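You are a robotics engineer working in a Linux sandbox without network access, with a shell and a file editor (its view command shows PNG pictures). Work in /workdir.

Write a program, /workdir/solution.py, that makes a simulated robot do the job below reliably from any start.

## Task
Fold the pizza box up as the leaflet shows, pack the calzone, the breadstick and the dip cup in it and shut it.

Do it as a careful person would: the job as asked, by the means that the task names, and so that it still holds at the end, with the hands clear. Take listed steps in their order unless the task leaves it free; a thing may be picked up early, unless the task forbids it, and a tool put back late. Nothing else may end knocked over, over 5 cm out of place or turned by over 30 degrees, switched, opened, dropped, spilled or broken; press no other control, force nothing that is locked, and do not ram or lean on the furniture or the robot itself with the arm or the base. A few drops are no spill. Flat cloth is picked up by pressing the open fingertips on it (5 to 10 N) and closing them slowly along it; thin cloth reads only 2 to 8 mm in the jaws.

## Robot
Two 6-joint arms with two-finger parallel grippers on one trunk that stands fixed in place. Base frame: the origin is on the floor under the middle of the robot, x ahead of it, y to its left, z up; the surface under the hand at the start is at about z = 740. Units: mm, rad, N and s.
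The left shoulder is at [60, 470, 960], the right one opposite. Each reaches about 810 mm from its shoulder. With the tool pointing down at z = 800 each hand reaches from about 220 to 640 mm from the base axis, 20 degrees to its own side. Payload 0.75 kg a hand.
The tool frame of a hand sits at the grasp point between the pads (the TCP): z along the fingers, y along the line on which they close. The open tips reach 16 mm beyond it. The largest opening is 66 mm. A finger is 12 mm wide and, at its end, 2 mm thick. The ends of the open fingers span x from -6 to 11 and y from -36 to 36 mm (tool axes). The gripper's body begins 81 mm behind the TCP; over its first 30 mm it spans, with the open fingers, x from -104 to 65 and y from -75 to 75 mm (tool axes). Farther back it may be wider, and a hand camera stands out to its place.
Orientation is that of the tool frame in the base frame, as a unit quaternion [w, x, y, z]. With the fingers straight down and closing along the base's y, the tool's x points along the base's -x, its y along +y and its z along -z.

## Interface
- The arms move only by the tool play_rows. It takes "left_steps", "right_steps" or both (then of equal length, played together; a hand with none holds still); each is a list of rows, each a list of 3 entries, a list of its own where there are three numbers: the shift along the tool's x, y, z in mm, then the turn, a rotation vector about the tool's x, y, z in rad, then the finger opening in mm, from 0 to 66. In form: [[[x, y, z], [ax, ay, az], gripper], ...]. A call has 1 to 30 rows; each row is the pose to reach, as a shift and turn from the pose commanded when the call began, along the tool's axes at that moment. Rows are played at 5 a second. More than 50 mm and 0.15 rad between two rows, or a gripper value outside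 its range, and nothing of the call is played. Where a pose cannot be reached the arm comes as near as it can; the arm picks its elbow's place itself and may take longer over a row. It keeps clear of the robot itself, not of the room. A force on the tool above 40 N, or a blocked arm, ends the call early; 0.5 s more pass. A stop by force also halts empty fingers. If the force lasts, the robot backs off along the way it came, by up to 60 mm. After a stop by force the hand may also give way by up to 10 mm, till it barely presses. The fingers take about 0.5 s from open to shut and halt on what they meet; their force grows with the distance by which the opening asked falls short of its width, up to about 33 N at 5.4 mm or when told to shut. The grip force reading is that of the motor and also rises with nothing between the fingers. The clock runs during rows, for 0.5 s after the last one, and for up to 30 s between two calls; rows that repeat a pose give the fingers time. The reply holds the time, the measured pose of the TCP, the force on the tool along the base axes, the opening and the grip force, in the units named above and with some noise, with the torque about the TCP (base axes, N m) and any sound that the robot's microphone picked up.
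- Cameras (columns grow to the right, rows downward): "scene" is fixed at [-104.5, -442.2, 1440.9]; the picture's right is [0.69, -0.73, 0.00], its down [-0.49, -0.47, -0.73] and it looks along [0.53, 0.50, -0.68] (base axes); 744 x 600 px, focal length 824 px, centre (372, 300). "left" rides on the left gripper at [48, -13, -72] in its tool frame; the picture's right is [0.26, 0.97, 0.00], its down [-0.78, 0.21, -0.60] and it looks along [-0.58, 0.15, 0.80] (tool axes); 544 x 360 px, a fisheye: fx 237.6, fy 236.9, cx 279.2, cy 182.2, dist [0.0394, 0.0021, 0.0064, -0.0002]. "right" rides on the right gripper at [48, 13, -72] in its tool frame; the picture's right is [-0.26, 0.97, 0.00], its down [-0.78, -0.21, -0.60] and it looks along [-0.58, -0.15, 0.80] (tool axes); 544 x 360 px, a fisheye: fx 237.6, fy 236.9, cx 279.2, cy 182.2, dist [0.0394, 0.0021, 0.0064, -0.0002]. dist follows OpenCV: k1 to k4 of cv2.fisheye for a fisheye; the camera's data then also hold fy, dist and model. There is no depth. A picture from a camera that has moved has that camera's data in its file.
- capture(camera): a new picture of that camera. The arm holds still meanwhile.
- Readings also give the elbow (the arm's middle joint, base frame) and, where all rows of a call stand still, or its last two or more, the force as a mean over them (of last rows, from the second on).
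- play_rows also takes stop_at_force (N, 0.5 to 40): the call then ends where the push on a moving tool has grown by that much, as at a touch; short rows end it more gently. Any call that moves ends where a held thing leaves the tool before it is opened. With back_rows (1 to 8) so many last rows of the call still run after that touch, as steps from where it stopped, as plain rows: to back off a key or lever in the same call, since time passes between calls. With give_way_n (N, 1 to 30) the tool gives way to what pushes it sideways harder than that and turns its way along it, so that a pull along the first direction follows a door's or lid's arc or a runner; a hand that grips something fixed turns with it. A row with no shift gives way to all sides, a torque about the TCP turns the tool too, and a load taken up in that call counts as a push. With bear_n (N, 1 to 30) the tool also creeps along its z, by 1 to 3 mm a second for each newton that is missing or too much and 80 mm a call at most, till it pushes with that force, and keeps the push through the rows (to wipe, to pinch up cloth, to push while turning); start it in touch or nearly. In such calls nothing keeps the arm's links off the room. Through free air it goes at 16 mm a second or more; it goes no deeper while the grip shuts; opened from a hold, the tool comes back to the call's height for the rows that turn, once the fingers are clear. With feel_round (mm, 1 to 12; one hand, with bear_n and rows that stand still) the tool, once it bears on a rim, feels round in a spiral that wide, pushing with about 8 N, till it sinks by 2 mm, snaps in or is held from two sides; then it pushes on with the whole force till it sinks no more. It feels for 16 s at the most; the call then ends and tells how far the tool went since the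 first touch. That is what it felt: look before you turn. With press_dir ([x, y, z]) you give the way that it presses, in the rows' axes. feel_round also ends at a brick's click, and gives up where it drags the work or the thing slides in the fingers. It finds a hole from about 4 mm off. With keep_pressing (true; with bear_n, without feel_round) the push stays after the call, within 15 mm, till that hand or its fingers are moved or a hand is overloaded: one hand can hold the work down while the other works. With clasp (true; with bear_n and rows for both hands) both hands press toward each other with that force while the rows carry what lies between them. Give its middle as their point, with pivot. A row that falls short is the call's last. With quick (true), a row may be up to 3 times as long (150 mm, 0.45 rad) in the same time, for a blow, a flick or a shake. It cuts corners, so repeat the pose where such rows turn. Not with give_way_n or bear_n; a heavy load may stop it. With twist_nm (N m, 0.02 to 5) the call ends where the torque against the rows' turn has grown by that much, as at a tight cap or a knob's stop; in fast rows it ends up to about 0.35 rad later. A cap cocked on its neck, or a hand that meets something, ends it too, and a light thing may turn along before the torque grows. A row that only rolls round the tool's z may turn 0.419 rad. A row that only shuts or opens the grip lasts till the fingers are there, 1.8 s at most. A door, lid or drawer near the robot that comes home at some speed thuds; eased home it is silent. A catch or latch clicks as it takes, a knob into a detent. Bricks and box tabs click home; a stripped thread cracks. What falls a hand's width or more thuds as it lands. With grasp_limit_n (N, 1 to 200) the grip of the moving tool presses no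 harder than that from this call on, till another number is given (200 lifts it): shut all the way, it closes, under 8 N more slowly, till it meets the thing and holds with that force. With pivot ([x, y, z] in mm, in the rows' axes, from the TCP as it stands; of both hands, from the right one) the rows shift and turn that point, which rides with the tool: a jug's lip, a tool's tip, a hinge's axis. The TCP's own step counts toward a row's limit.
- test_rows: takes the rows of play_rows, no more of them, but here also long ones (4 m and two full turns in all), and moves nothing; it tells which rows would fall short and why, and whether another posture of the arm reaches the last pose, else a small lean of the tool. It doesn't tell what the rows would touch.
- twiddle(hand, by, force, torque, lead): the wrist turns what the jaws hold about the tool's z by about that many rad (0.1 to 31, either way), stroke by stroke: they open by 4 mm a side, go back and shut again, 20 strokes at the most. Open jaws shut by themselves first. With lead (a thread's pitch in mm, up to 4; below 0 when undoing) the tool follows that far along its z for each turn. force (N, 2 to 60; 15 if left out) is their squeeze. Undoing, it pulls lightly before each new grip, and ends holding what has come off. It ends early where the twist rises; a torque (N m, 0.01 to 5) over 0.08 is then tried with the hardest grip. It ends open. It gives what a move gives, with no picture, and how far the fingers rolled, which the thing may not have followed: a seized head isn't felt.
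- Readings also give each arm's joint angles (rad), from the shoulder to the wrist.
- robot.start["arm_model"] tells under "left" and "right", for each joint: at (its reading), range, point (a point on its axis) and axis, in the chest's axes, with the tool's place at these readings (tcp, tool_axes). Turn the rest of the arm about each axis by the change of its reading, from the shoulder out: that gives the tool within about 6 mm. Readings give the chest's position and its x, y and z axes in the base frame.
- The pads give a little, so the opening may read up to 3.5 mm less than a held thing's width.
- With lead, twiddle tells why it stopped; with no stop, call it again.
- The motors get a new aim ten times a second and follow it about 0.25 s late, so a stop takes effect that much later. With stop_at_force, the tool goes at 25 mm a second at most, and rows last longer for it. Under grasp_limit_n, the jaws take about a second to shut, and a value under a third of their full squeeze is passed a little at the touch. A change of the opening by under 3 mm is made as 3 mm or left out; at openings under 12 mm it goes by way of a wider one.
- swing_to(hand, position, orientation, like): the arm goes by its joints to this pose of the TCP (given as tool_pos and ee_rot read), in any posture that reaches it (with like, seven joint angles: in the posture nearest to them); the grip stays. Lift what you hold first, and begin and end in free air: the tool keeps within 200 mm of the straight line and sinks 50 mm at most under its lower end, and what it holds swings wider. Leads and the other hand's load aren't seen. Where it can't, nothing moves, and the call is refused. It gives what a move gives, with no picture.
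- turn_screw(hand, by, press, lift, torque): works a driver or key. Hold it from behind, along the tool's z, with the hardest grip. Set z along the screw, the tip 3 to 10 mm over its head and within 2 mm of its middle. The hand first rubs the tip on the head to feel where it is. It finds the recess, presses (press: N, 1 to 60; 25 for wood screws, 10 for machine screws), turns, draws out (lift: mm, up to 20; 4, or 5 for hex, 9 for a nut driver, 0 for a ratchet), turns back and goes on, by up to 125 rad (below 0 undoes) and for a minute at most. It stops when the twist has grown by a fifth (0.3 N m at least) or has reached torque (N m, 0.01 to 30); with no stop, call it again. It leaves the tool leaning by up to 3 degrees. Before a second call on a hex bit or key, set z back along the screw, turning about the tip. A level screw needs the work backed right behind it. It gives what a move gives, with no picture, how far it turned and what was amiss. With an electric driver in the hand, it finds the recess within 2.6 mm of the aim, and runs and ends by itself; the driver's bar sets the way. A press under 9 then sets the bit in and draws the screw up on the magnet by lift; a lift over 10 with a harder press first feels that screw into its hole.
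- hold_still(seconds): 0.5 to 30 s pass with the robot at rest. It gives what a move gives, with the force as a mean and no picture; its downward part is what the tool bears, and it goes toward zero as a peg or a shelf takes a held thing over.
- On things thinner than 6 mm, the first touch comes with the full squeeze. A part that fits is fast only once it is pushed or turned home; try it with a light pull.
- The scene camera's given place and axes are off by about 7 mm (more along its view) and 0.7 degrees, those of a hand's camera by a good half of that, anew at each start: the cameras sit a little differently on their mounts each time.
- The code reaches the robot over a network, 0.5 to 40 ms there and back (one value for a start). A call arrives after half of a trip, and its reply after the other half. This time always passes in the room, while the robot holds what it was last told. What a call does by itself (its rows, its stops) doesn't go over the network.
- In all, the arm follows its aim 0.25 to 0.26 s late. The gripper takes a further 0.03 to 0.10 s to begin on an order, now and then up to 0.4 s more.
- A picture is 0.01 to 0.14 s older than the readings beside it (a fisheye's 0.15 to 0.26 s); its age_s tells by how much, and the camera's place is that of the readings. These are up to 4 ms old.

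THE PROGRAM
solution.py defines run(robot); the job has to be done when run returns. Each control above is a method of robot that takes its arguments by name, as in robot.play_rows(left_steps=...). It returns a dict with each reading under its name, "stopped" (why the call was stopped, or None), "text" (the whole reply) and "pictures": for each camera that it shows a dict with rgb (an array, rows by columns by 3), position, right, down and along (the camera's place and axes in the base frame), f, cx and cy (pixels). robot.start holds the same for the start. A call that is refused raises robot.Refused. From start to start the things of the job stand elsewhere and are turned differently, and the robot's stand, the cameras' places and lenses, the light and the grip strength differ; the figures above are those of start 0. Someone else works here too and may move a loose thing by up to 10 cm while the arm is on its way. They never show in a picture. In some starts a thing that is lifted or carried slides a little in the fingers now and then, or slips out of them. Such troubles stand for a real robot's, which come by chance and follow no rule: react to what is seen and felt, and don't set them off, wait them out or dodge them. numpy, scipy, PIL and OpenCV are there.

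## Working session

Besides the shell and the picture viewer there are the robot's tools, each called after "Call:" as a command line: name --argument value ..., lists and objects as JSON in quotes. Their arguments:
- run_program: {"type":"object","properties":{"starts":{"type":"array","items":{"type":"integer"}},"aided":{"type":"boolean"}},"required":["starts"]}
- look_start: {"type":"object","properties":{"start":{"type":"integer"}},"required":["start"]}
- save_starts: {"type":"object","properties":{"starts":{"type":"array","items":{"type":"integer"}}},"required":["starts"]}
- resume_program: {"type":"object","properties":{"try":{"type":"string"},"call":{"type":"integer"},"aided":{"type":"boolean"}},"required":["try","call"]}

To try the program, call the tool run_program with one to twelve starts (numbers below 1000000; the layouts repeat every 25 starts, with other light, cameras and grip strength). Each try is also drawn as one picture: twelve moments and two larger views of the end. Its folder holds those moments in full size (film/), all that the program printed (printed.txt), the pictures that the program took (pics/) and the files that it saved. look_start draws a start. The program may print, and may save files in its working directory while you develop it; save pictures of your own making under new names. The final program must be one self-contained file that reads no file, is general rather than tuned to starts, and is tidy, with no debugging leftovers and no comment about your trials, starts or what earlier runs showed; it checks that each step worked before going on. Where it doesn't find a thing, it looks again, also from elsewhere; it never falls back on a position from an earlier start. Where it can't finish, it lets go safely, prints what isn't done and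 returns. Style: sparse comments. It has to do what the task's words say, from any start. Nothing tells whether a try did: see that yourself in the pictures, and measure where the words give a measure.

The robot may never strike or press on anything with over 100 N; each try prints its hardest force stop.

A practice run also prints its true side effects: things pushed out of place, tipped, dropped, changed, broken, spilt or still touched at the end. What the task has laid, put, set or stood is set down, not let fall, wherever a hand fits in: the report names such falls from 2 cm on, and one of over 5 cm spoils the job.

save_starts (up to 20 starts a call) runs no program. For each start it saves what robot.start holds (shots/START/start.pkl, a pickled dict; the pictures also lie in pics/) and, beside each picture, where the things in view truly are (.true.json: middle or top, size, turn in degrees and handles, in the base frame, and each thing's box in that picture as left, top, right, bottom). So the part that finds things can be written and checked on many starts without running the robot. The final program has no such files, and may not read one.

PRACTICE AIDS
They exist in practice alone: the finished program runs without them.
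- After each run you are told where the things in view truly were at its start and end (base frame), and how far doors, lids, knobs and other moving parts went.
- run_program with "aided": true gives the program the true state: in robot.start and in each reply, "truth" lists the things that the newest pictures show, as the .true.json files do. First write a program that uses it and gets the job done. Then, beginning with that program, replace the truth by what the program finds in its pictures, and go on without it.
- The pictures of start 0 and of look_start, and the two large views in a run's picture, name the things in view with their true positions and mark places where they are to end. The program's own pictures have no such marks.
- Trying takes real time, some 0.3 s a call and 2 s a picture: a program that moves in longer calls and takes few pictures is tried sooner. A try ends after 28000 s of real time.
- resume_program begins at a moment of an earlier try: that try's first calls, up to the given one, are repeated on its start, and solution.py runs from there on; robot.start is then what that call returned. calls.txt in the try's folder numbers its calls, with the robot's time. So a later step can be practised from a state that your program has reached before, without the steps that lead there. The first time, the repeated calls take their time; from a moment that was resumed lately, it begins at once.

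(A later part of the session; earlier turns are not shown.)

```bash
cd /workdir && cat src/kin2.py src/arm.py
```

```text
import numpy as np
import cv2
from scipy.spatial.distance import cdist
from scipy.spatial.transform import Rotation

X, Y, Z = np.eye(3)
rad, deg = np.radians, np.degrees


def unit(v):
    v = np.asarray(v, float)
    return v / np.linalg.norm(v)


def turn(vector):
    return cv2.Rodrigues(np.asarray(vector, float))[0]


def turn_of(R):
    return Rotation.from_matrix(R).as_rotvec()


def cross(a, b):
    return np.array([a[1] * b[2] - a[2] * b[1], a[2] * b[0] - a[0] * b[2], a[0] * b[1] - a[1] * b[0]])


def pose(p=(0, 0, 0), R=None):
    T = np.eye(4)
    T[:3, 3] = p
    if R is not None:
        T[:3, :3] = R
    return T


def inv(T):
    return pose(-T[:3, :3].T @ T[:3, 3], T[:3, :3].T)


def apply(T, points):
    return np.asarray(points, float) @ T[:3, :3].T + T[:3, 3]


def about(point, axis, angle):
    R = turn(np.asarray(axis, float) * angle)
    return pose(np.asarray(point, float) - R @ point, R)


def axes(z, y):
    z = unit(z)
    y = unit(y - z * np.dot(y, z))
    return np.column_stack([cross(y, z), y, z])


def blend(A, B, s):
    R = A[:3, :3] @ turn(s * turn_of(A[:3, :3].T @ B[:3, :3]))
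    return pose(A[:3, 3] + s * (B[:3, 3] - A[:3, 3]), R)


def gap(A, B):
    return np.linalg.norm(A[:3, 3] - B[:3, 3]), np.linalg.norm(turn_of(A[:3, :3].T @ B[:3, :3]))


class Chain:
    """Kinematics of one arm, from the robot's arm model."""

    def __init__(self, model, chest):
        used = [i for i, a in enumerate(model["axis"]) if np.linalg.norm(a) > 0.5]
        self.used = used
        self.limits = np.array(model["range"])[used]
        point = np.array(model["point"])[used] + chest
        axis = np.array(model["axis"])[used]
        self.shoulder = point[1]
        self.upper = np.linalg.norm(point[2] - point[1])
        self.fore = np.linalg.norm(point[4] - point[2])
        self.hand = np.linalg.norm(np.array(model["tcp"]) + chest - point[4])
        self.bend = np.arccos((point[2] - point[1])[2] / self.upper) - model["at"][1]
        self.sign = np.sign(axis[0][2])

    def links(self, q):
        """Elbow, wrist, tool pose and the joints' axes."""
        R0 = turn(Z * self.sign * q[0])
        elbow = self.shoulder + R0 @ turn(Y * (q[1] + self.bend)) @ Z * self.upper
        R2 = R0 @ turn(Y * (q[1] + q[2]))
        wrist = elbow + R2[:, 2] * self.fore
        R3 = R2 @ turn(Z * self.sign * q[3])
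        R = R3 @ turn(Y * q[4]) @ turn(Z * self.sign * q[5])
        axis = [Z * self.sign, R0[:, 1], R0[:, 1], R2[:, 2] * self.sign, R3[:, 1], R[:, 2] * self.sign]
        return elbow, wrist, pose(wrist + R[:, 2] * self.hand, R), np.array(axis)

    def tool(self, q):
        return self.links(q)[2]

    def jacobian(self, q):
        elbow, wrist, T, axis = self.links(q)
        point = np.array([self.shoulder, self.shoulder, elbow, wrist, wrist, wrist])
        return np.vstack([np.cross(axis, T[:3, 3] - point).T, axis.T])

    def solve(self, T):
        """The elbow-up joint angles that reach T, or None."""
        d = T[:3, 3] - T[:3, 2] * self.hand - self.shoulder
        reach = np.linalg.norm(d)
        if not 150 < reach < self.upper + self.fore - 1:
            return None
        heading = np.arctan2(d[1], d[0])
        lean = np.arccos(d[2] / reach)
        a = np.arccos((self.upper ** 2 + reach ** 2 - self.fore ** 2) / (2 * self.upper * reach))
        b = np.arccos((self.fore ** 2 + reach ** 2 - self.upper ** 2) / (2 * self.fore * reach))
        W = (turn(Z * heading) @ turn(Y * (lean + b))).T @ T[:3, :3]
        return np.array([self.sign * heading, lean - a - self.bend, a + b + self.bend,
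                         self.sign * np.arctan2(W[1, 2], W[0, 2]),
                         np.arccos(np.clip(W[2, 2], -1, 1)),
                         self.sign * np.arctan2(W[2, 1], -W[2, 0])])
STIFFNESS = np.array([75, 300, 310, 58, 115, 12]) * 1000
TIP = np.array([2.5, 0, 16])
PLATFORM = (175, 833)
BODY = np.array([(0, -52, -97, 27), (0, 52, -97, 27), (0, -18, -103, 32), (0, 18, -103, 32), (-79, 0, -105, 29),
                 (-45, 0, -115, 26), (48, 0, -82, 22), (0, 0, -135, 38), (0, 0, -168, 36), (0, 0, -200, 38)], float)
NOTHING = np.zeros((1, 3)), np.zeros(1)
KNUCKLES = np.array([14, 26, 40, 56, 74])


class Stuck(Exception):
    pass


class Step:
    """A tool pose with its opening, the force to exert at a point of the tool, and the box's shape by then."""

    def __init__(self, T, width, push=(0, 0, 0), point=TIP, box=None):
        self.T, self.width, self.box = T, width, box
        self.push, self.point = np.array(push, float), np.array(point, float)

    def toward(self, other, s):
        point = self.point + s * (other.point - self.point)
        T = blend(self.T @ pose(self.point), other.T @ pose(other.point), s) @ pose(-point)
        return Step(T, self.width + s * (other.width - self.width), self.push + s * (other.push - self.push), point)

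    def moved(self, shift=(0, 0, 0), width=None, push=(0, 0, 0)):
        return Step(pose(shift) @ self.T, self.width if width is None else width, push, self.point, self.box)


def finger(p, R, width, side=0, push=(0, 0, 0), order=None):
    """The step that puts one fingertip (or the middle between them) at p."""
    point = TIP + Y * side * width / 2
    return Step(pose(p - R @ point, R), width if order is None else order, push, point)


def tip_corner(R, direction, width):
    """The point of the fingertips that is foremost in a direction."""
    return TIP + np.clip(8 * direction @ R, -1, 1) * [6, width / 2 + 2, 0]


def corner(p, R, width, push=(0, 0, 0)):
    """The step that puts the lowest corner of the fingertips at p."""
    point = tip_corner(R, -Z, width)
    return Step(pose(p - R @ point, R), width, push, point)


def leaning(heading, tilt, roll=0):
    """Tool axes with the wrist leaning toward a heading; the jaws are level at roll 0 and 180."""
    d = np.array([np.cos(rad(heading)), np.sin(rad(heading)), 0])
    return axes(-Z * np.cos(rad(tilt)) - d * np.sin(rad(tilt)), cross(d, Z)) @ turn(Z * rad(roll))


class Arm:
    def __init__(self, start, name):
        self.name = name
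        self.chain = Chain(start["arm_model"][name], np.array(start["chest position"]))
        self.offset = np.zeros(6)
        self.low = np.maximum(self.chain.limits[:, 0], [-9, -9, 0.3, -9, 0.2, -9])
        self.high = np.minimum(self.chain.limits[:, 1], [9, 9, 9, 9, 2.1, 9])
        self.read(start)
        self.step = Step(self.at, 66)
        self.sync()

    def read(self, reply):
        w, x, y, z = reply[self.name + "_ee_rot"]
        self.joints = list(reply[self.name + "_joint angles"])
        self.q = np.array(self.joints)[self.chain.used]
        self.raw = pose(reply[self.name + "_tool_pos"], Rotation.from_quat([x, y, z, w]).as_matrix())
        self.force = np.array(reply[self.name + "_wrist_force"])
        self.width = reply[self.name + "_width"]
        self.squeeze = reply[self.name + "_gripper_force"]

    def placed(self, offset):
        return self.chain.tool(self.q + offset) @ inv(self.chain.tool(self.q)) @ self.raw

    @property
    def at(self):
        return self.placed(self.offset)

    def sync(self):
        self.step = Step(self.at, self.width)
        self.aim = self.strain = self.q + self.offset
        self.side = np.zeros(6)
        self.command, self.anchored = self.raw, False

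    def room(self, q):
        """How far the joints are from their limits."""
        return min((q - self.offset - self.low).min(), (self.high - q + self.offset).min())

    def balls(self, q, width):
        """Spheres that cover the fingers, the hand and the arm."""
        elbow, wrist, T, _ = self.chain.links(q)
        s = np.r_[KNUCKLES, KNUCKLES]
        side = np.repeat([-1, 1], len(KNUCKLES))
        fingers = np.column_stack([2.5 - 0.055 * s, side * (width / 2 + 0.2 * s), 16 - s, 4.5 + 0.19 * s])
        hand = np.vstack([fingers, BODY])
        links = [a + (b - a) * k for a, b in ((wrist, elbow), (elbow, self.chain.shoulder)) for k in np.arange(1, 7) / 6]
        return np.vstack([apply(T, hand[:, :3]), links]), np.r_[hand[:, 3], np.full(len(links), 42)]

    def lead(self, step):
        """The pose to command so that the soft arm ends in the step, with its force."""
        q = self.chain.solve(step.T)
        if q is None or np.abs(q - self.aim).max() > 0.9:
            raise Stuck(f"the {self.name} arm cannot reach {step.T[:3, 3].round()}")
        elbow, wrist, T, axis = self.chain.links(q)
        pivot = np.array([self.chain.shoulder] * 2 + [elbow] + [wrist] * 3)
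        bend = np.cross(apply(T, step.point) - pivot, step.push)
        bend = np.sum(axis * bend, 1) / STIFFNESS
        load = np.sum(axis * np.cross(wrist + 90 * T[:3, 2] - pivot, -Z), 1) / 1000
        strain = q + 0.05 * bend
        self.side = np.clip(self.side + (strain - self.strain) / 0.001, -1, 1)
        self.aim, self.step, self.strain = q, step, strain
        sag = load * [0, 0.041, 0.027, 0.11, 0.04, 0]
        rub = np.array([0.0016, 0.004 + 0.021 * abs(load[1]), 0.007, 0.0036, 0.0037, 0.0035])
        rub *= np.where(self.side * bend < 0, np.maximum(0, 1 - np.abs(bend) / rub), 1)
        return self.chain.tool(q - self.offset - sag + bend + rub * self.side)

    def line(self, goals, pace=25, angle=0.1):
        a, steps = self.step, []
        for b in goals:
            d, t = gap(a.T, b.T)
            n = int(max(d / pace, t / angle, np.linalg.norm(b.push - a.push) / 6)) + 1
            steps += [a.toward(b, (i + 1) / n) for i in range(n)]
            a = b
        return steps


class Rig:
    """Moves both arms, clear of each other and of the room."""

    def __init__(self, robot):
        self.robot = robot
        self.left, self.right = Arm(robot.start, "left"), Arm(robot.start, "right")
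        self.box = None
        self.behind = 560
        self.loose = np.empty((0, 4))
        self.heard = ""

    def other(self, arm):
        return self.right if arm is self.left else self.left

    def take(self, reply):
        self.left.read(reply)
        self.right.read(reply)

    def anchor(self, arm):
        """Make the commanded pose known again; rows are counted from it."""
        command = arm.lead(arm.step)
        x, y, z, w = Rotation.from_matrix(command[:3, :3]).as_quat()
        try:
            reply = self.robot.swing_to(hand=arm.name, position=command[:3, 3].tolist(), orientation=[w, x, y, z], like=arm.joints)
        except self.robot.Refused as e:
            print("REFUSED", str(e)[:150])
            return
        self.take(reply)
        if reply["stopped"]:
            arm.sync()
        else:
            arm.command, arm.anchored = command, True

    def recover(self, moved):
        """A stop lets both arms go slack: anchor them, and bring an arm that stood still back to its work."""
        kept = {arm: arm.step for arm in (self.left, self.right) if arm not in moved}
        for arm in (self.left, self.right):
            arm.sync()
        for arm in (self.left, self.right):
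            self.anchor(arm)
        for arm, step in kept.items():
            if np.any(step.push):
                self.play({arm: arm.line([step.moved(), step], 5)}, again=False)

    def play(self, plans, again=True, **options):
        """Play steps on one or both arms; False if that was cut short."""
        rows, last = [], {arm: arm.command for arm in plans}
        for j in range(max(map(len, plans.values()))):
            steps = {arm: plan[min(j, len(plan) - 1)] for arm, plan in plans.items()}
            poses = {arm: arm.lead(step) for arm, step in steps.items()}
            n = int(max(np.max(np.array(gap(last[arm], poses[arm])) / (48, 0.145)) for arm in plans)) + 1
            rows += [{arm: (blend(last[arm], poses[arm], (i + 1) / n), steps[arm].width) for arm in plans} for i in range(n)]
            last = poses
        for i in range(0, len(rows), 30):
            part, call = rows[i:i + 30], {}
            for arm in plans:
                moves = [(inv(arm.command) @ row[arm][0], row[arm][1]) for row in part]
                call[arm.name + "_steps"] = [[D[:3, 3].tolist(), turn_of(D[:3, :3]).tolist(), float(np.clip(width, 0, 66))]
                                             for D, width in moves]
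                arm.command = part[-1][arm][0]
            reply = self.robot.play_rows(**call, **options)
            self.take(reply)
            if reply["stopped"] or any("out of reach" in key for key in reply):
                self.recover(plans if again else (self.left, self.right))
                return False
        return True

    def go(self, arm, *goals, pace=25, angle=0.1, **options):
        return self.play({arm: arm.line(goals, pace, angle)}, **options)

    def grip(self, arm, width, rows=3, **options):
        return self.play({arm: [arm.step.moved(width=width, push=arm.step.push)] * rows}, **options)

    @staticmethod
    def apart(a, b):
        return (cdist(a[0], b[0]) - a[1][:, None] - b[1]).min() - 10

    def clearance(self, arm, q, width, box=None, touch=(), beside=None):
        """The least room to spare around the arm, in mm; the fingers may touch the named panels."""
        centre, radius = arm.balls(q, width)
        n = 2 * len(KNUCKLES)
        x, z = centre[:, 0], centre[:, 2]
        out = np.column_stack([x - PLATFORM[0], z - PLATFORM[1]])
        platform = np.linalg.norm(np.maximum(out, 0), axis=1) + np.minimum(out.max(1), 0)
        leaflet = (self.behind + 0.75 * (z - TABLE) - x) * 0.8
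        room = [(platform - radius).min() - 4, (leaflet - radius).min(), (z - radius)[n:].min() - TABLE - 8]
        if beside is None:
            beside = self.other(arm).balls(self.other(arm).aim, self.other(arm).step.width)
        room.append(self.apart((centre, radius), beside))
        if len(self.loose):
            room.append((cdist(centre, self.loose[:, :3]) - radius[:, None] - self.loose[:, 3]).min() - 4)
        box = box or self.box
        if box is not None and len(box.raised()[0]):
            points, names = box.raised()
            apart = cdist(centre[:n + len(BODY)], points) - radius[:n + len(BODY), None]
            apart[n:] -= 5
            apart[:n, np.isin(names, touch)] = np.inf
            room.append(apart.min())
        return min(room)

    def merit(self, arm, steps, touch=(), beside=None):
        """How comfortably the arm can go through the steps; below zero it cannot."""
        merit, last = 1.0, None
        for step in steps:
            q = arm.chain.solve(step.T)
            if q is None or last is not None and np.abs(q - last).max() > 2:
                return -9
            merit, last = min(merit, (arm.room(q) - 0.03) / 0.15), q
            if merit < 0:
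                return merit - 1
        for step in steps:
            merit = min(merit, self.clearance(arm, arm.chain.solve(step.T), step.width, step.box, touch, beside) / 15)
            if merit < -1:
                break
        return merit

    def choose(self, arm, ways, steps_of, touch=(), beside=None):
        """Of (cost, way) pairs, the way with the best merit for its cost; None if none is possible."""
        best, found = -np.inf, None
        for cost, way in sorted(ways, key=lambda pair: pair[0]):
            if 1 - cost <= best:
                break
            merit = self.merit(arm, steps_of(way), touch, beside)
            if merit >= 0 and merit - cost > best:
                best, found = merit - cost, way
        return found

    def route(self, arm, goal, width):
        """Joint postures that lead to the goal through free air."""
        def between(a, b, fine=1.0):
            n = int(np.abs((b - a) / [0.045, 0.045, 0.045, 0.09, 0.09, 0.11]).max() * fine) + 1
            return [a + (b - a) * (i + 1) / n for i in range(n)]

        def free(a, b):
            return all(self.clearance(arm, q, width) >= least and arm.chain.tool(q)[2, 3] > floor for q in between(a, b, 0.8))

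        start = arm.aim
        least = min(10, self.clearance(arm, start, width) - 2, self.clearance(arm, goal, width) - 2)
        floor = min(TABLE + 70, arm.chain.tool(start)[2, 3] - 4, arm.chain.tool(goal)[2, 3] - 4)
        if free(start, goal):
            return between(start, goal)
        random = np.random.default_rng(0)
        for spread in np.linspace(0.1, 1, 150):
            lift = spread * random.normal([-0.3, -0.5, 0.1, 0, 0, 0], [0.3, 0.25, 0.25, 0.3, 0.3, 0.3])
            share = random.uniform(0, 0.5)
            a, b = (np.clip(start + (goal - start) * s + lift, arm.low + 0.15, arm.high - 0.15) for s in (share, 1 - share))
            if free(start, a) and free(b, goal) and free(a, b):
                return between(start, a) + between(a, b) + between(b, goal)
        raise Stuck(f"the {self.name} arm finds no free way")

    def park(self, arm):
        self.travel(arm, Step(pose([330, 440 * np.sign(arm.chain.shoulder[1]), 960], axes(-Z, Y)), 40))

    def travel(self, arm, goal):
        q = arm.chain.solve(goal.T)
        if q is None:
            raise Stuck(f"the {arm.name} arm cannot reach {goal.T[:3, 3].round()}")
        other = self.other(arm)
        if self.apart(arm.balls(q, goal.width), other.balls(other.aim, other.step.width)) < 0 and not np.any(other.step.push):
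            self.park(other)
        for _ in range(3):
            if not arm.anchored:
                self.anchor(arm)
            path = self.route(arm, q, max(goal.width, arm.step.width))
            if self.play({arm: [Step(arm.chain.tool(p), goal.width) for p in path]}) and arm.anchored:
                return
        raise Stuck(f"the {arm.name} arm is held up on its way")
```

```bash
cd /workdir && cat src/box2.py src/dev.py
```

```text
TABLE = 740.0
CARD = 3.0


def mirrored(half):
    return half + [(-x, y) for x, y in half[::-1]]


def blank():
    """Each panel's parent, outward direction, crease distance and outline on the flat blank."""
    panels = {
        "base": (None, (0, 0), 0, mirrored([(86.5, -91.5), (86.5, 91.5)])),
        "front": ("base", (0, -1), 91.5, mirrored([(86.5, -142.6), (86.5, -91.5)])),
        "top": ("front", (0, -1), 142.6, mirrored([(83.8, -149.4), (83.8, -142.6)])),
        "inner": ("top", (0, -1), 149.4, mirrored([(80.8, -198.7), (83.8, -149.4)])),
        "back": ("base", (0, 1), 91.5, mirrored([(86.5, 91.5), (86.5, 142.8)])),
        "lid": ("back", (0, 1), 142.8, mirrored([(82, 142.8), (82, 316.2)])),
        "flap": ("lid", (0, 1), 316.2, mirrored([(77.4, 316.2), (65.5, 358.4)])),
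    }
    for s, n in ((-1, "near "), (1, "far ")):
        for name, parent, out, crease, outline in (
            ("side", "base", (s, 0), 86.5, [(86.5, -88.2), (137.6, -88.2), (137.6, 88.2), (86.5, 88.2)]),
            ("front ear", n + "side", (0, -1), 88.2,
             [(88.5, -148), (125.7, -148), (135.7, -128.2), (135.7, -88.2), (88.5, -88.2)]),
            ("back ear", n + "side", (0, 1), 88.2,
             [(88.5, 88.2), (135.7, 88.2), (135.7, 126.8), (125.7, 146.6), (88.5, 146.6)]),
            ("wing", "lid", (s, 0), 82,
             [(82, 147), (94.6, 152.6), (105.9, 163.4), (115.7, 178.2), (125.1, 196.6), (125.1, 292.3), (82, 309.4)]),
        ):
            panels[n + name] = (parent, out, crease, [(s * x, y) for x, y in outline[::s]])
    return {name: Panel(*p) for name, p in panels.items()}


class Panel:
    def __init__(self, parent, out, crease, outline):
        self.parent = parent
        self.out = np.array([*out, 0.0])
        self.along = np.cross(self.out, Z)
        self.hinge = self.out * crease + Z * CARD / 2
        self.outline = np.array(outline, float)
        self.span = (self.outline @ self.out[:2]).max() - crease
        self.length = np.ptp(self.outline @ self.along[:2])
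        edge = np.roll(self.outline, -1, 0) - self.outline
        self.normals = edge[:, ::-1] * [1, -1] / np.linalg.norm(edge, axis=1)[:, None]
        self.reach = np.sum(self.normals * self.outline, 1)
        rim = [a + e * s for a, e in zip(self.outline, edge) for s in np.arange(0, 1, 1 / (np.linalg.norm(e) // 9 + 1))]
        grid = np.mgrid[-140:140:20, -200:360:20].reshape(2, -1).T
        cloud = np.vstack([rim, grid[self.covers(grid, -5)]])
        self.cloud = np.column_stack([cloud, np.full(len(cloud), CARD / 2)])

    def point(self, across, radius, height=0.0):
        """A point of the flat blank: along the crease (as x or y), out from it and above the underside."""
        return np.abs(self.along) * across + self.hinge + self.out * radius + Z * (height - CARD / 2)

    def covers(self, points, margin=0.0):
        return np.all(points[..., :2] @ self.normals.T - self.reach < margin, -1)


PANELS = blank()


class Box:
    def __init__(self, place, angles=None):
        self.place = place
        self.angles = {name: 0.0 for name in PANELS} | (angles or {})
        self.frames, self.cloud = {}, None

    def bent(self, angles):
        return Box(self.place, self.angles | angles)

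    def frame(self, name):
        """From the flat blank to the room, for one panel."""
        panel = PANELS[name]
        if panel.parent is None:
            return self.place
        if name not in self.frames:
            self.frames[name] = self.frame(panel.parent) @ about(panel.hinge, panel.along, rad(self.angles[name]))
        return self.frames[name]

    def raised(self):
        """Points on the panels that stand off the table, and the panel of each."""
        if self.cloud is None:
            points = np.vstack([apply(self.frame(name), panel.cloud) for name, panel in PANELS.items()])
            names = np.concatenate([[name] * len(panel.cloud) for name, panel in PANELS.items()])
            high = points[:, 2] > TABLE + 8
            self.cloud = points[high], names[high]
        return self.cloud


def finger_points(width):
    """Points on the edges of both fingers, in the tool frame."""
    s = np.arange(0, 60, 1.5)
    return np.vstack([np.column_stack([x, side * (width / 2 + y), 16 - s])
                      for x in (-3.5 - 0.28 * s, 8.5 + 0.17 * s) for y in (0.1 * s, 2 + 0.38 * s) for side in (-1, 1)])


def against(box, name, across, radius, R, width=0, torque=0.0, drop=0.0):
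    """The step in which the fingers touch a panel's outer face, with their tips near the given spot."""
    panel, F = PANELS[name], box.frame(name)
    back = -F[:3, 2]
    if back[2] < 0:
        back = unit(back * [1, 1, 0])
    spot = apply(F, panel.point(across, radius))
    spot[2] = max(spot[2] - drop, TABLE + 5)
    T = pose(spot - R @ tip_corner(R, F[:3, 2], width), R)
    points = finger_points(width)
    flat, way = apply(inv(F) @ T, points), F[:3, :3].T @ back
    shift = flat[:, 2] / -way[2]
    flat += shift[:, None] * way
    shift -= 1000 * ~panel.covers(flat, 0.5)
    weight = np.exp((shift - shift.max()) / 0.5)
    weight /= weight.sum()
    T[:3, 3] += back * (shift.max() if shift.max() > -500 else 0)
    lever = max((weight @ flat - panel.hinge) @ panel.out, 20)
    push = F[:3, 2] * [1, 1, 0.55 if F[2, 2] > 0 else 1]
    return Step(T, width, push / (push @ F[:3, 2]) * torque / lever, weight @ points, box)


def beside(step, name, margin):
    """The step drawn back from a panel's outer face, so far that the fingers can rise past it."""
    F = step.box.frame(name)
    back = unit(-F[:3, 2] * [1, 1, 0])
    panel, fingers = apply(F, PANELS[name].cloud), apply(step.T, finger_points(step.width))
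    near = (cdist(panel @ cross(back, Z)[:, None], fingers @ cross(back, Z)[:, None]) < 12) & (panel[:, 2:] > fingers[:, 2] - 4)
    overlap = (panel @ back)[:, None] - fingers @ back
    return step.moved(back * (overlap[near].max(initial=0) + margin))
np.set_printoptions(suppress=True, precision=1, linewidth=200)
TRUE_NAMES = {"front wall": "front", "wall top": "top", "inner wall": "inner", "back wall": "back", "lid flap": "flap"}


class Eyes(Rig):
    def __init__(self, robot):
        self.things, self._old, self.known = {}, set(), {}
        super().__init__(robot)
        self.left.offset = np.array([-1, .6, -.7, 1.8, 3.3, -2.2]) * 0.01
        self.right.offset = np.array([1.3, .3, 0, -2.8, -.4, -.4]) * 0.01
        self.note(robot.start)
        for arm in (self.left, self.right):
            arm.sync(); arm.step.width = arm.width
        self.behind = 590

    def take(self, r):
        super().take(r)
        self.note(r)
        with open("replies.txt", "a") as f:
            f.write(" | ".join(l for l in r["text"].splitlines() if not l.startswith(("chest", "truth", "left_elbow", "right_elbow")))[:1500] + "\n")
        if r["stopped"]: print("STOP", str(r["stopped"])[11:80])
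        odd = {key: v for key, v in r.items() if " " in key and not any(w in key for w in ("joint angles", "chest", "allow a turn", "stops so far", "mean force", "stopped in"))}
        odd.update({key: v for key, v in r.items() if "sound" in key or "hear" in key})
        if odd: print("ODD", str(odd)[:200])

    def note(self, r):
        self.things.update({t["name"].replace("pizza box", "").strip(): t for t in r.get("truth", [])})

    def true_box(self):
        b = self.things[""]
        return Box(pose([b["centre"][0], b["centre"][1], 740], turn(Z * rad(b["yaw"]))),
                   self.known | {TRUE_NAMES.get(n, n).replace("left", "near").replace("right", "far").replace("lid wing", "wing"): t["now"] for n, t in self.things.items() if "now" in t})

    def look(self, camera="scene"):
        self.note(self.robot.capture(camera=camera))
        self.box = self.true_box()
        self.loose = np.array([[*t["centre"], 20 if n == "breadstick" else 30] for n, t in self.things.items() if n in ("calzone", "breadstick", "dip cup")]).reshape(-1, 4)

    def truth(self):
        b = self.things[""]
        s = ["".join(w[0] for w in n.split()).replace("fl", "fl") + "=%.0f" % t["now"] for n, t in self.things.items() if "now" in t]
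        old, self._old = self._old, set(s)
        return f"{b['centre']} {b['yaw']} {b['tilt'] or ''}".replace(".0", "") + " " + " ".join(x for x in s if x not in old and not (not old and x[-2:] in ("=0", "-0")))

    def show(self, h, tag=""):
        s = h.step
        print(tag, h.name[0], "e", (apply(h.at, s.point) - apply(s.T, s.point)).round(), "F", h.force.round(), "w", h.width, round(h.squeeze), self.truth())
```

```bash
cd /workdir && cat src/ops.py
```

```text
FRONT_SPOTS = [(0, (0, -70)), (0.1, (0, -115)), (0.2, (0, -170)), (0.3, (55, -175)), (0.3, (-55, -175))]
FLOOR_SPOTS = [(0, (0, -25)), (0.2, (0, -10))]
BACK_SPOTS = [(0, (0, 20)), (0.3, (0, 40)), (0.6, (0, 60))]


def crease_torque(name, angle):
    splaying_ears = 250 * np.clip((angle - 130) / 12, 0, 1) * name.endswith("side")
    if not name.endswith("side"):
        return PANELS[name].length * 1.1
    return PANELS[name].length * (1.1 + 0.016 * max(angle, 0)) + splaying_ears


def leans(headings, tilts, rolls=(0, 90, 180, 270)):
    return [(tilt, heading, leaning(heading, tilt, roll))
            for tilt in tilts for heading in headings for roll in (rolls if tilt else rolls[:1])]


class Pinch:
    """Poses in which one finger stands just inside a crease while the other bears on the panel's edge."""

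    def __init__(self, box, name, across, lean, side):
        panel = PANELS[name]
        self.span = panel.span + PANELS["inner"].span * (name == "top")
        self.depth = min(8, 62 - self.span)
        self.wide = min(66, self.span + self.depth + 5)
        self.box, self.name, self.side = box, name, side
        self.out = box.place[:3, :3] @ panel.out
        self.foot = apply(box.place, panel.point(across, -self.depth, 1.5 + 6 * abs(np.sin(rad(lean)))))
        self.upright = turn(self.out * rad(lean)) @ axes(-Z, -side * self.out)

    def step(self, tilt, width, press=0, z=0, order=None, share=0, shove=0):
        R = turn(cross(self.out, Z) * rad(tilt)) @ self.upright
        step = finger(self.foot + Z * z, R, width, self.side, -Z * press - self.out * shove, order)
        step.point = step.point - Y * self.side * width * share
        return step

    def heights(self, arm):
        """Of the inner and the outer fingertip."""
        return apply(arm.at, TIP + np.outer([1, -1], Y * self.side * arm.width / 2))[:, 2]


class Folder(Eyes):
    def yaw(self):
        return deg(np.arctan2(self.box.place[1, 0], self.box.place[0, 0]))

    def plan(self, arm, ways, steps_of, what, touch=(), beside=None):
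        way = self.choose(arm, ways, steps_of, touch, beside)
        if way is None:
            raise Stuck(f"the {arm.name} arm finds no way to {what}")
        return way

    def rise(self, arm, height=70):
        step = arm.step
        self.go(arm, step.moved(), step.moved(Z * height))

    def press_ways(self, arm, spots):
        toward = -90 * arm.chain.sign + self.yaw()
        return [(cost + abs(heading - toward) / 150 + abs(tilt - 44) / 60, (spot, R))
                for cost, spot in spots for tilt, heading, R in leans(toward + np.arange(-45, 46, 15), (20, 32, 44, 50))]

    def hold(self, arm, spots, beside=None, press=20, width=6, later=()):
        def steps(way):
            step = corner(apply(self.box.place, [*way[0], 2]), way[1], width)
            return [step.moved(Z * 40 - 55 * way[1][:, 2]), step] + [Step(step.T, width, box=box) for box in later]

        self.let_go(arm)
        above, step, *_ = steps(self.plan(arm, self.press_ways(arm, spots), steps, "hold the box", beside=beside))
        self.travel(arm, above)
        self.go(arm, step.moved(Z * 10))
        self.go(arm, step, step.moved(push=-Z * press), pace=5)
        self.show(arm, "hold")

    def let_go(self, arm):
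        if np.any(arm.step.push):
            self.rise(arm, 80)

    def plan_held(self, arm, ways, steps_of, what, touch, spots, later=()):
        """Plan a piece of work, and have the other hand hold the box down clear of it."""
        other = self.other(arm)
        way = self.choose(arm, ways, steps_of, touch) if np.any(other.step.push) else None
        if way is None:
            way = self.plan(arm, ways, steps_of, what, touch, NOTHING)
            self.hold(other, spots, self.swept(arm, steps_of(way)), later=later)
        return way

    def sweep(self, arm, name, top, spots, overlaps=(13,), V=0):
        """Push a standing panel over to the given angle with the shut fingers."""
        box, first, panel = self.box, self.box.angles[name], PANELS[name]
        last = max(first, 0.55 * (top - 16)) - 5
        upright = name.endswith("ear")

        def at(way, angle, load=0):
            across, overlap, R = way
            drop = 0 if upright else overlap * (1 - np.sin(rad(min(angle, 90))))
            radius = panel.span - (overlap if upright else np.interp(angle, [100, 140], [overlap, 7]))
            return against(box.bent({name: angle}), name, across, radius, R, 0, load * crease_torque(name, angle), drop)

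        def steps(way):
            start, end = beside(at(way, first), name, 10), beside(at(way, last), name, 10)
            middle = [at(way, a) for a in np.linspace(first, top, 4)[1:]]
            return [start.moved(Z * 65), start, *middle, end, end.moved(Z * 65)]

        ways = [(cost + tilt / 120 + abs(overlap - overlaps[0]) / 60, (across, overlap, R)) for cost, across in spots for overlap in overlaps
                for tilt, _, R in leans(self.yaw() + np.arange(0, 360, 30), (0, 15, 28, 40), (0, 90, 180, 270))]
        way = self.plan(arm, ways, steps, f"fold the {name}", [name])
        above, start, *_, end, away = steps(way)
        self.travel(arm, above)
        stiff = name.endswith("side") and top > 140
        angles = np.linspace(first, 142 if stiff else top, int((top - first) / 20) + 2)
        path = [start, at(way, first)] + [at(way, a, min(1, 0.4 + (a - first) / 40)) for a in angles]
        if V:
            for p in path:
                self.go(arm, p, pace=10); self.show(arm, "sw")
        else:
            self.play({arm: arm.line(path, 10) + path[-1:] * 2})
        self.show(arm, f"{name} {way[:2]} {way[2][:, 2].round(2)}")
        load = 1
        for _ in range(8 * stiff):
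            reach = apply(inv(box.place) @ arm.at, arm.step.point) - panel.hinge
            angle = deg(np.arctan2(reach[2], reach @ panel.out)) + 2
            self.show(arm, f"{angle:.0f} {load:.1f}")
            if angle > top:
                break
            load += np.clip((30 - np.linalg.norm(arm.force)) / 40, -0.3, 0.3)
            self.play({arm: [at(way, angle + 2, load)] * 5})
        self.go(arm, *[at(way, a, load=0.3) for a in np.linspace(top, last, 5)[1:-1]], end, away, pace=20)
        self.look(arm.name)
        self.show(arm, "end")

    def turn_ear(self, arm, name, top=168, V=0):
        """Take an ear by its upper edge and turn it in, well past square."""
        box, wall = self.box, PANELS[name].parent
        first, upright = box.angles[name], box.angles[wall]
        across = 125 * PANELS[wall].out[0]

        def at(way, angle, side=min(upright, 80), width=0, lead=0):
            sign, lean = way
            bent = box.bent({name: angle, wall: side})
            spot = apply(bent.frame(name), PANELS[name].point(across, 36, CARD / 2))
            normal = bent.bent({name: angle + lead}).frame(name)[:3, 2]
            away = unit((spot - arm.chain.shoulder) * [1, 1, 0])
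            step = finger(spot, axes(away * np.tan(rad(lean)) - Z, sign * normal), width)
            step.box = bent
            return step

        def steps(way):
            start, end = at(way, first, upright, 24), at(way, 86, 88, 16)
            return [start.moved(Z * 45), start, *[at(way, a) for a in np.linspace(first, top, 6)[1:]], end, end.moved(Z * 45)]

        ways = [(lean / 20, (sign, lean)) for sign in (1, -1) for lean in (0, 4, 8)]
        way = self.plan_held(arm, ways, steps, f"turn the {name} in", [name, wall], FRONT_SPOTS)
        above, start, *_, end, away = steps(way)
        self.travel(arm, above)
        self.go(arm, start, pace=15)
        self.grip(arm, 0, 2, grasp_limit_n=22)
        self.show(arm, "grip")
        path = [at(way, a, lead=np.interp(a - first, [0, 30], [0, 8])) for a in np.linspace(first, top, 12)]
        path += [at(way, a, s) for a, s in ((140, 80), (112, 83), (86, 88))]
        for part in ([[p] for p in path] if V else [path]):
            self.go(arm, *part, angle=0.14); self.show(arm, "ear")
        self.play({arm: [end] * 2 + arm.line([end, away])})
        self.look(arm.name); self.show(arm, f"{name} {way}")

    def level(self, arm, pinch, wide):
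        """Set both fingertips down and return the tilt at which both bear."""
        at = pinch.step
        self.go(arm, at(2, wide, z=15), at(2, wide, z=5))
        self.go(arm, at(2, wide), at(2, wide, 12), pace=10)
        pinch.foot[2] = pinch.heights(arm)[0]
        self.go(arm, at(-7, wide, 12, z=3, share=1), angle=0.04)
        low = deg((pinch.heights(arm)[1] - pinch.foot[2]) / wide) + 0.2
        self.go(arm, at(low, wide, 14, share=0.4), angle=0.03)
        return low

    def pinch(self, arm, name, spots, tilts=(24, 52, 52), press=18, force=14, V=0):
        """Fold a panel up with one hand, in stages: grip its edge, tilt the hand, let go."""
        show = self.show if V else lambda *a: None

        def steps(way):
            pinch = Pinch(self.box, name, *way)
            at, wide = pinch.step, pinch.wide
            return [at(0, wide, z=70), at(0, wide), at(max(tilts) / 2, wide), at(max(tilts), wide - 17)]

        ways = [(cost + abs(lean) / 25, (across, lean, side)) for cost, across in spots for lean in (0, -7, 7, -14, 14) for side in (1, -1)]
        way = self.plan(arm, ways, steps, f"lift the {name}", [name])
        pinch = Pinch(self.box, name, *way)
        at, wide = pinch.step, pinch.wide
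        self.travel(arm, at(0, wide, z=70))
        low = self.level(arm, pinch, wide)
        rest = self.box.angles[name]
        for tilt in tilts:
            guess = pinch.depth + pinch.span * np.cos(rad(rest)) - 1
            flat = low if rest < 20 else 0
            self.play({arm: [at(flat, guess, press, order=0, share=0.3, shove=5)] * 6}, grasp_limit_n=7); show(arm, 'sq')
            width = arm.width
            path = [at(flat, width, press, order=0, share=0.15, shove=5), at(6, width - 1, press, order=0, shove=5), at(tilt, width - tilt / 8, press, order=0, shove=5)]
            self.play({arm: path[:1] + arm.line(path, angle=0.12)}, grasp_limit_n=force); show(arm, 'tilt')
            self.play({arm: [at(tilt, arm.width + 4, 12)]})
            self.go(arm, at(tilt - 10, wide, 12), at(flat, wide, 12, share=0.2), angle=0.12)
            rest = 0.55 * (rest + tilt - 5)
        self.go(arm, at(0, wide), at(0, wide, z=75))
        self.look(arm.name); self.show(arm, f'{name} {way}')

    def drag(self, goal, spots, press=14):
        """Slide the box to a place with the fingertips of both hands."""
        start, plans = self.box.place, {}
        for arm in (self.left, self.right):
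            def steps(way):
                first = corner(apply(start, [*way[0], 2]), way[1], 6)
                last = corner(apply(goal, [*way[0], 2]), way[1], 6)
                first.box, last.box = self.box, Box(goal, self.box.angles)
                return [first.moved(Z * 70), first, last, last.moved(Z * 70)]

            above, first, last, _ = steps(self.plan(arm, self.press_ways(arm, spots[arm.name]), steps, "slide the box"))
            self.travel(arm, above)
            plans[arm] = first, last
        self.play({arm: arm.line([first.moved(Z * 8)]) for arm, (first, _) in plans.items()})
        self.play({arm: arm.line([first, first.moved(push=-Z * press)], 4) for arm, (first, _) in plans.items()})
        n = int(max(gap(first.T, last.T)[0] for first, last in plans.values()) / 8) + 2
        paths = {}
        for arm, (first, last) in plans.items():
            spot = apply(inv(start) @ first.T, first.point)
            points = [apply(blend(start, goal, s), spot) for s in np.linspace(0, 1, n)]
            push = press * (0.5 * unit(points[-1] - points[0] + 1e-6) - Z)
            paths[arm] = [first.moved(p - points[0], push=push) for p in points]
        self.play(paths)
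        self.show(self.left, "drag"); self.show(self.right, "drag")
        self.play({arm: arm.line([arm.step.moved(), arm.step.moved(Z * 70)]) for arm in plans})
        self.look("left")

    def front_axes(self, tilt, lean, side):
        return self.box.place[:3, :3] @ turn(X * rad(tilt)) @ turn(-Y * rad(lean)) @ axes(-Z, side * Y)

    def take_wall(self, arm, name, spots, beside=None):
        """Grip a side wall from above."""
        box, panel = self.box, PANELS[name]

        def steps(way):
            across, lean, sign = way
            spot = apply(box.frame(name), panel.point(across, 26, CARD / 2))
            step = finger(spot, box.place[:3, :3] @ turn(X * rad(lean)) @ axes(-Z, sign * X), 24)
            return [step.moved(Z * 60), step]

        toward = -np.sign(arm.chain.shoulder[1])
        ways = [(cost + lean / 100, (across, toward * lean, sign)) for cost, across in spots for lean in (0, 15, 30, 42) for sign in (1, -1)]
        self.let_go(arm)
        above, step = steps(self.plan(arm, ways, steps, f"grip the {name}", [name], beside))
        self.travel(arm, above)
        self.go(arm, step, pace=15)
        self.grip(arm, 0, 2, grasp_limit_n=25)
        self.show(arm, "took")

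    def swept(self, arm, steps):
        balls = [arm.balls(arm.chain.solve(step.T), step.width) for step in steps]
        return [np.concatenate(part) for part in zip(*balls)]

    def raise_front(self, arm, V=0):
        """While the other hand lifts the box a little, get under the front panels and push them upright."""
        box, other = self.box, self.other(arm)

        def under(way, reach, height):
            across, lean, side = way
            return corner(apply(box.place, [across, -198.7 + reach, height]), self.front_axes(44, lean, side), 0)

        def at(way, angle, clear=0, load=0):
            across, lean, side = way
            bent = box.bent({"front": angle, "top": 6 * load, "inner": 6 * load})
            step = against(bent, "inner", across, 30, self.front_axes(45 - angle / 6, lean, side))
            return step.moved(-clear * box.place[:3, 1], push=bent.frame("inner")[:3, 2] * load * 1.5)

        def steps(way):
            start, end = under(way, -20, 4), at(way, 45, 15)
            return [start.moved(Z * 60), start, at(way, 45), at(way, 89, load=1), end, end.moved(Z * 50)]

        ways = [(abs(lean) / 60 + abs(across + 20) / 100, (across, lean, side)) for across in (-20, 0) for lean in (0, 10, 20) for side in (1, -1)]
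        way = self.plan(arm, ways, steps, "raise the front wall", ["inner", "top", "front"], NOTHING)
        above, start, _, _, end, away = steps(way)
        self.let_go(arm)
        self.take_wall(other, "near side", [(0, -10), (0.2, 10)], self.swept(arm, steps(way)))
        self.travel(arm, above)
        self.go(arm, start, pace=15)
        held = other.step
        self.go(other, held.moved(Z * 30), pace=10); self.show(other, "lifted")
        self.look("right")
        self.go(arm, under(way, 10, 4), pace=8); self.show(arm, "under")
        self.play({other: other.line([held, held.moved(push=-Z * 12)], 8), arm: arm.line([at(way, 20)], 8)}); self.show(arm, "down")
        path = [at(way, a, load=2 if a < 40 else 1) for a in np.linspace(30, 89, 5)]
        for part in ([[p] for p in path] if V else [path]):
            self.go(arm, *part, pace=12); self.show(arm, "raise")
        self.go(arm, at(way, 70, load=0.4), at(way, 55), end, away, pace=20)
        self.play({other: [held, held.moved(width=24), held.moved(width=24)] + other.line([held.moved(Z * 60, 24)])[1:]})
        self.look(arm.name); self.show(arm, f"front {way}")

    def roll(self, arm, V=0):
        """Roll the inner wall over with one finger while the other backs the front wall, then squeeze it home."""
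        box = self.box
        first = box.angles["front"]

        def at(way, front, top, inner, tilt, width, radius, force=0, clear=0):
            across, lean, side = way
            bent = box.bent({"front": front, "top": top, "inner": inner})
            F = bent.frame("inner")
            spot = apply(F, PANELS["inner"].point(across, radius, -1 - clear))
            step = finger(spot, self.front_axes(tilt, lean, side), width, side, F[:3, 2] * force)
            step.box = bent
            return step

        def path(way):
            return [at(way, first, 10, 2, 25, 62, 36, clear=18), at(way, 70, 12, 2, 25, 62, 36, 1, 2), at(way, 84, 25, 6, 24, 62, 36, 2, 1),
                    at(way, 85, 50, 9, 20, 62, 36, 2.5), at(way, 85, 75, 10, 16, 62, 36, 3), at(way, 85, 88, 18, 12, 62, 36, 6),
                    at(way, 86, 90, 30, 8, 58, 38, 4), at(way, 87, 92, 48, 4, 40, 40), at(way, 89, 92, 88, 0, 12, 42)]

        def steps(way):
            keys = path(way)
            last = keys[-1].moved(box.place[:3, 1] * 6, 30)
            return [keys[0].moved(Z * 50), keys[0], keys[3], keys[5], keys[7], keys[8], last, last.moved(Z * 70)]

        ways = [(abs(lean) / 60 + abs(across) / 100, (across, lean, side)) for across in (0, -15) for lean in (0, 8, 16, 24, 30) for side in (1, -1)]
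        way = self.plan_held(arm, ways, steps, "roll the inner wall over", ["inner", "top", "front", "near front ear", "far front ear"], BACK_SPOTS)
        keys = steps(way)
        self.travel(arm, keys[0])
        *over, middle, home = path(way)
        for part in ([[p] for p in over] if V else [over]):
            self.go(arm, *part, pace=10, grasp_limit_n=200); self.show(arm, "roll")
        self.play({arm: [middle.moved(width=0, push=-Z * 5)] * 4}, grasp_limit_n=9); self.show(arm, "meet")
        low = at(way, 88, 92, 66, -6, 24, 44)
        self.go(arm, low.moved(width=0, push=-Z * 4), pace=5); self.show(arm, "down")
        self.play({arm: [low.moved(width=0)] * 4}, grasp_limit_n=200); self.show(arm, "squeeze")
        for tilt, pull in ((0, 0), (6, 0), (6, 6), (12, 6), (0, 0), (0, -15)):
            self.go(arm, at(way, 89, 90, 88, tilt, 12, 42).moved(width=0, push=Z * pull)); self.show(arm, f"{tilt} {pull}")
        self.play({arm: [arm.step.moved(width=arm.width + 5)]})
        self.go(arm, keys[-2], keys[-1])
        self.look(arm.name); self.show(arm, f"rolled {way}")

    def lift_lid(self, arm, V=0):
        """Lift the lid by a wing, close to the back wall so that the wall's crease is the one that gives."""
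        box = self.box

        def at(way, back, width=0):
            lean, sign = way
            bent = box.bent({"back": back, "near wing": 90})
            spot = apply(bent.frame("near wing"), PANELS["near wing"].point(207, 24, CARD / 2))
            step = finger(spot, box.place[:3, :3] @ turn(X * rad(back - lean)) @ axes(-Z, sign * X), width)
            step.box = bent
            return step

        def steps(way):
            start, end = at(way, box.angles["back"], 22), at(way, 22, 22)
            return [start.moved(Z * 55), start, at(way, 55), end, end.moved(-55 * end.T[:3, 2])]

        ways = [(abs(lean - 25) / 50, (lean, sign)) for lean in (15, 25, 35) for sign in (1, -1)]
        way = self.plan_held(arm, ways, steps, "lift the lid", ["near wing"], FLOOR_SPOTS)
        above, start, _, end, away = steps(way)
        self.travel(arm, above)
        self.go(arm, start, pace=15)
        self.grip(arm, 0, 2, grasp_limit_n=25)
        path = [at(way, a) for a in (10, 20, 30, 42, 55, 42, 30, 22)]
        for part in ([[p] for p in path] if V else [path]):
            self.go(arm, *part, pace=12); self.show(arm, "lid")
        self.play({arm: [end] * 2 + arm.line([end, away])})
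        self.look(); self.show(arm, f"lid {way}")

    def raise_back(self, arm, V=0):
        """From behind, push the back wall upright and the lid over far enough to break its crease."""
        box, first = self.box, self.box.angles["back"]

        def at(way, back, lid=0, clear=0):
            heading, side = way
            bent = box.bent({"back": back, "lid": lid})
            step = against(bent, "lid", 0, 152, leaning(self.yaw() + heading, 46, 90 * side))
            return step.moved(clear * box.place[:3, 1])

        def steps(way):
            start, end = at(way, first, 0, 35), at(way, 37, 11, 35)
            return [start.moved(Z * 70), start, at(way, first), at(way, 55), at(way, 90), at(way, 90, 32), end, end.moved(Z * 70)]

        ways = [(abs(heading - 90) / 60, (heading, side)) for heading in (90, 105, 120) for side in (1, -1)]
        way = self.plan_held(arm, ways, steps, "raise the back wall", ["flap", "lid"], FLOOR_SPOTS, [box.bent({"back": 90, "lid": 32})])
        keys = steps(way)
        self.travel(arm, keys[0])
        self.go(arm, keys[1], pace=15)
        path = [at(way, a) for a in np.linspace(first, 90, 7)] + [at(way, 90, a) for a in (12, 24, 36)]
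        path += [at(way, b, l) for b, l in ((78, 28), (66, 22), (54, 16), (42, 11))]
        for part in ([[p] for p in path] if V else [path]):
            self.go(arm, *part, pace=15); self.show(arm, "back")
        self.go(arm, *keys[-2:])
        self.look(); self.show(arm, f"back {way}")

    def on_front(self, arm, press, beside=None, later=()):
        """Press on the front wall's top."""
        def steps(way):
            step = corner(apply(self.box.place, [0, -87, 53]), way, 30)
            return [step.moved(Z * 25 - 50 * way[:, 2]), step] + [Step(step.T, 30, box=box) for box in later]

        ways = [(abs(tilt - 40) / 60, leaning(self.yaw() - 90, tilt, roll)) for tilt in (20, 30, 40, 48) for roll in (0, 180)]
        above, step, *_ = steps(self.plan(arm, ways, steps, "press the front wall", ["top", "inner", "front"], beside))
        self.travel(arm, above)
        self.go(arm, step.moved(Z * 8))
        self.go(arm, step, step.moved(push=-Z * press), pace=5)
        return above

    def shut(self, V=0):
        """The left hand brings the lid over and backs the box; the right tucks the flap in and presses the lid home."""
        L, R, box = self.left, self.right, self.box
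        back, lid, flap = (box.angles[name] for name in ("back", "lid", "flap"))

        def behind(side, back, lid, radius, clear=0, force=0):
            bent = box.bent({"back": back, "lid": lid})
            F = bent.frame("lid")
            step = finger(apply(F, PANELS["lid"].point(0, radius, -clear)), self.front_axes(-42, 0, side), 64, -side, F[:3, 2] * force)
            step.box = bent
            return step

        def backing(side, lid, force=3, shove=0):
            step = behind(side, 90, lid, 47 / np.sin(rad(lid)) + 1.5 / np.tan(rad(lid)), 0, force)
            step.push = step.push - shove * box.place[:3, 1]
            return step

        def over(side):
            return [behind(side, back, lid, 160, 30), behind(side, back + 8, lid, 155, 6), behind(side, 70, lid + 4, 125, 2, 1),
                    behind(side, 89, lid + 10, 75, 2, 2), behind(side, 90, 35, 58, 1, 3), behind(side, 90, 50, 54, 1, 3), backing(side, 62)]

        def tucking(side, lid, flap, clear=0, force=0):
            bent = box.bent({"back": 90, "lid": lid, "flap": flap})
            F = bent.frame("flap")
            spot = apply(F, PANELS["flap"].point(0, 22, -clear - 1))
            step = finger(spot, self.front_axes(45, 0, side), 0, push=F[:3, 2] * force)
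            step.box = bent
            return step

        def tuck(side):
            return [tucking(side, 61, flap, 45), tucking(side, 61, flap, 4), tucking(side, 63, 85, 0, 2),
                    tucking(side, 63, 114, 0, 3), tucking(side, 69, 114, 0, 3), tucking(side, 75, 114, 0, 3), tucking(side, 80, 112, 0, 3)]

        sides = [(0, 1), (0, -1)]
        touch = ["lid", "flap", "back", "top", "inner", "front"]
        left = self.plan(L, sides, over, "bring the lid over", touch, NOTHING)
        right = self.plan(R, sides, tuck, "tuck the flap in", touch, self.swept(L, over(left)[-1:]))
        away = self.on_front(R, 12, later=[over(left)[-1].box])
        start, *path = over(left)
        self.travel(L, start)
        for part in ([[p] for p in path] if V else [path]):
            self.go(L, *part, pace=12); self.show(L, "over")
        self.box = path[-1].box
        self.go(R, R.step.moved(), R.step.moved(Z * 6 - 40 * R.step.T[:3, 2]), away.moved(-30 * box.place[:3, 1]))
        start, *path = tuck(right)
        self.travel(R, start)
        self.look("right"); self.look(); self.box = path[0].box
        for step in path:
            self.play({R: R.line([step], 8), L: L.line([backing(left, step.box.angles["lid"] + 1, 4, 2)], 2)}); self.show(R, "tuck")
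        self.robot.capture(camera="scene")
        self.go(L, backing(left, 83, 7, 2), pace=5); self.show(L, "keep")
        self.go(R, R.step.moved(-25 * box.place[:3, 1] + Z * 10)); self.show(R, "off")
        self.go(L, backing(left, 90, 12), pace=4); self.show(L, "down")
        top = finger(apply(box.place, [0, -62, 55]), self.front_axes(40, 0, right), 0)
        self.go(R, R.step.moved(Z * 35), top.moved(Z * 25))
        self.go(R, top, top.moved(push=-Z * 12), pace=5); self.show(R, "home")
        self.go(L, L.step.moved(), L.step.moved(Z * 15 + 15 * box.place[:3, 1]), L.step.moved(Z * 70 + 15 * box.place[:3, 1])); self.show(R, "L off")
        self.go(R, top, top.moved(Z * 15), top.moved(Z * 30), top.moved(Z * 90 - 100 * box.place[:3, 1]), pace=8); self.show(R, "R off")
        self.look(); self.show(R, "shut")

    def lift(self, arm, name, spots, least, V=0):
        for _ in range(4):
            angle = self.box.angles[name]
            if angle >= least:
                return
            self.pinch(arm, name, spots, (24, 52, 52)[int(angle > 6) + int(angle > 22):], V=V)
        raise Stuck(f"the {name} does not come up")

    def walls(self):
        L, R = self.left, self.right
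        for name in ("near side", "far side"):
            self.lift(L, name, [(abs(a) / 200, a) for a in (0, 30, 55, -30)], 30, V=1)
        self.hold(R, [(0, (0, -70)), (0.3, (0, -110))])
        for name in ("near side", "far side"):
            self.sweep(L, name, 159, [(abs(a - 10) / 200, a) for a in (10, 40, 65)])

    def ears(self):
        L, R = self.left, self.right
        for name, s in (("near back ear", -1), ("far back ear", 1)):
            self.sweep(L, name, 155, [(0, s * 114)], (17, 25))
        self.rise(R, 30)
        self.hold(R, [(0, (0, -135)), (0.2, (0, -165))])
        for name, s in (("near front ear", -1), ("far front ear", 1)):
            self.sweep(L, name, 155, [(0, s * 114)], (17, 25))
```

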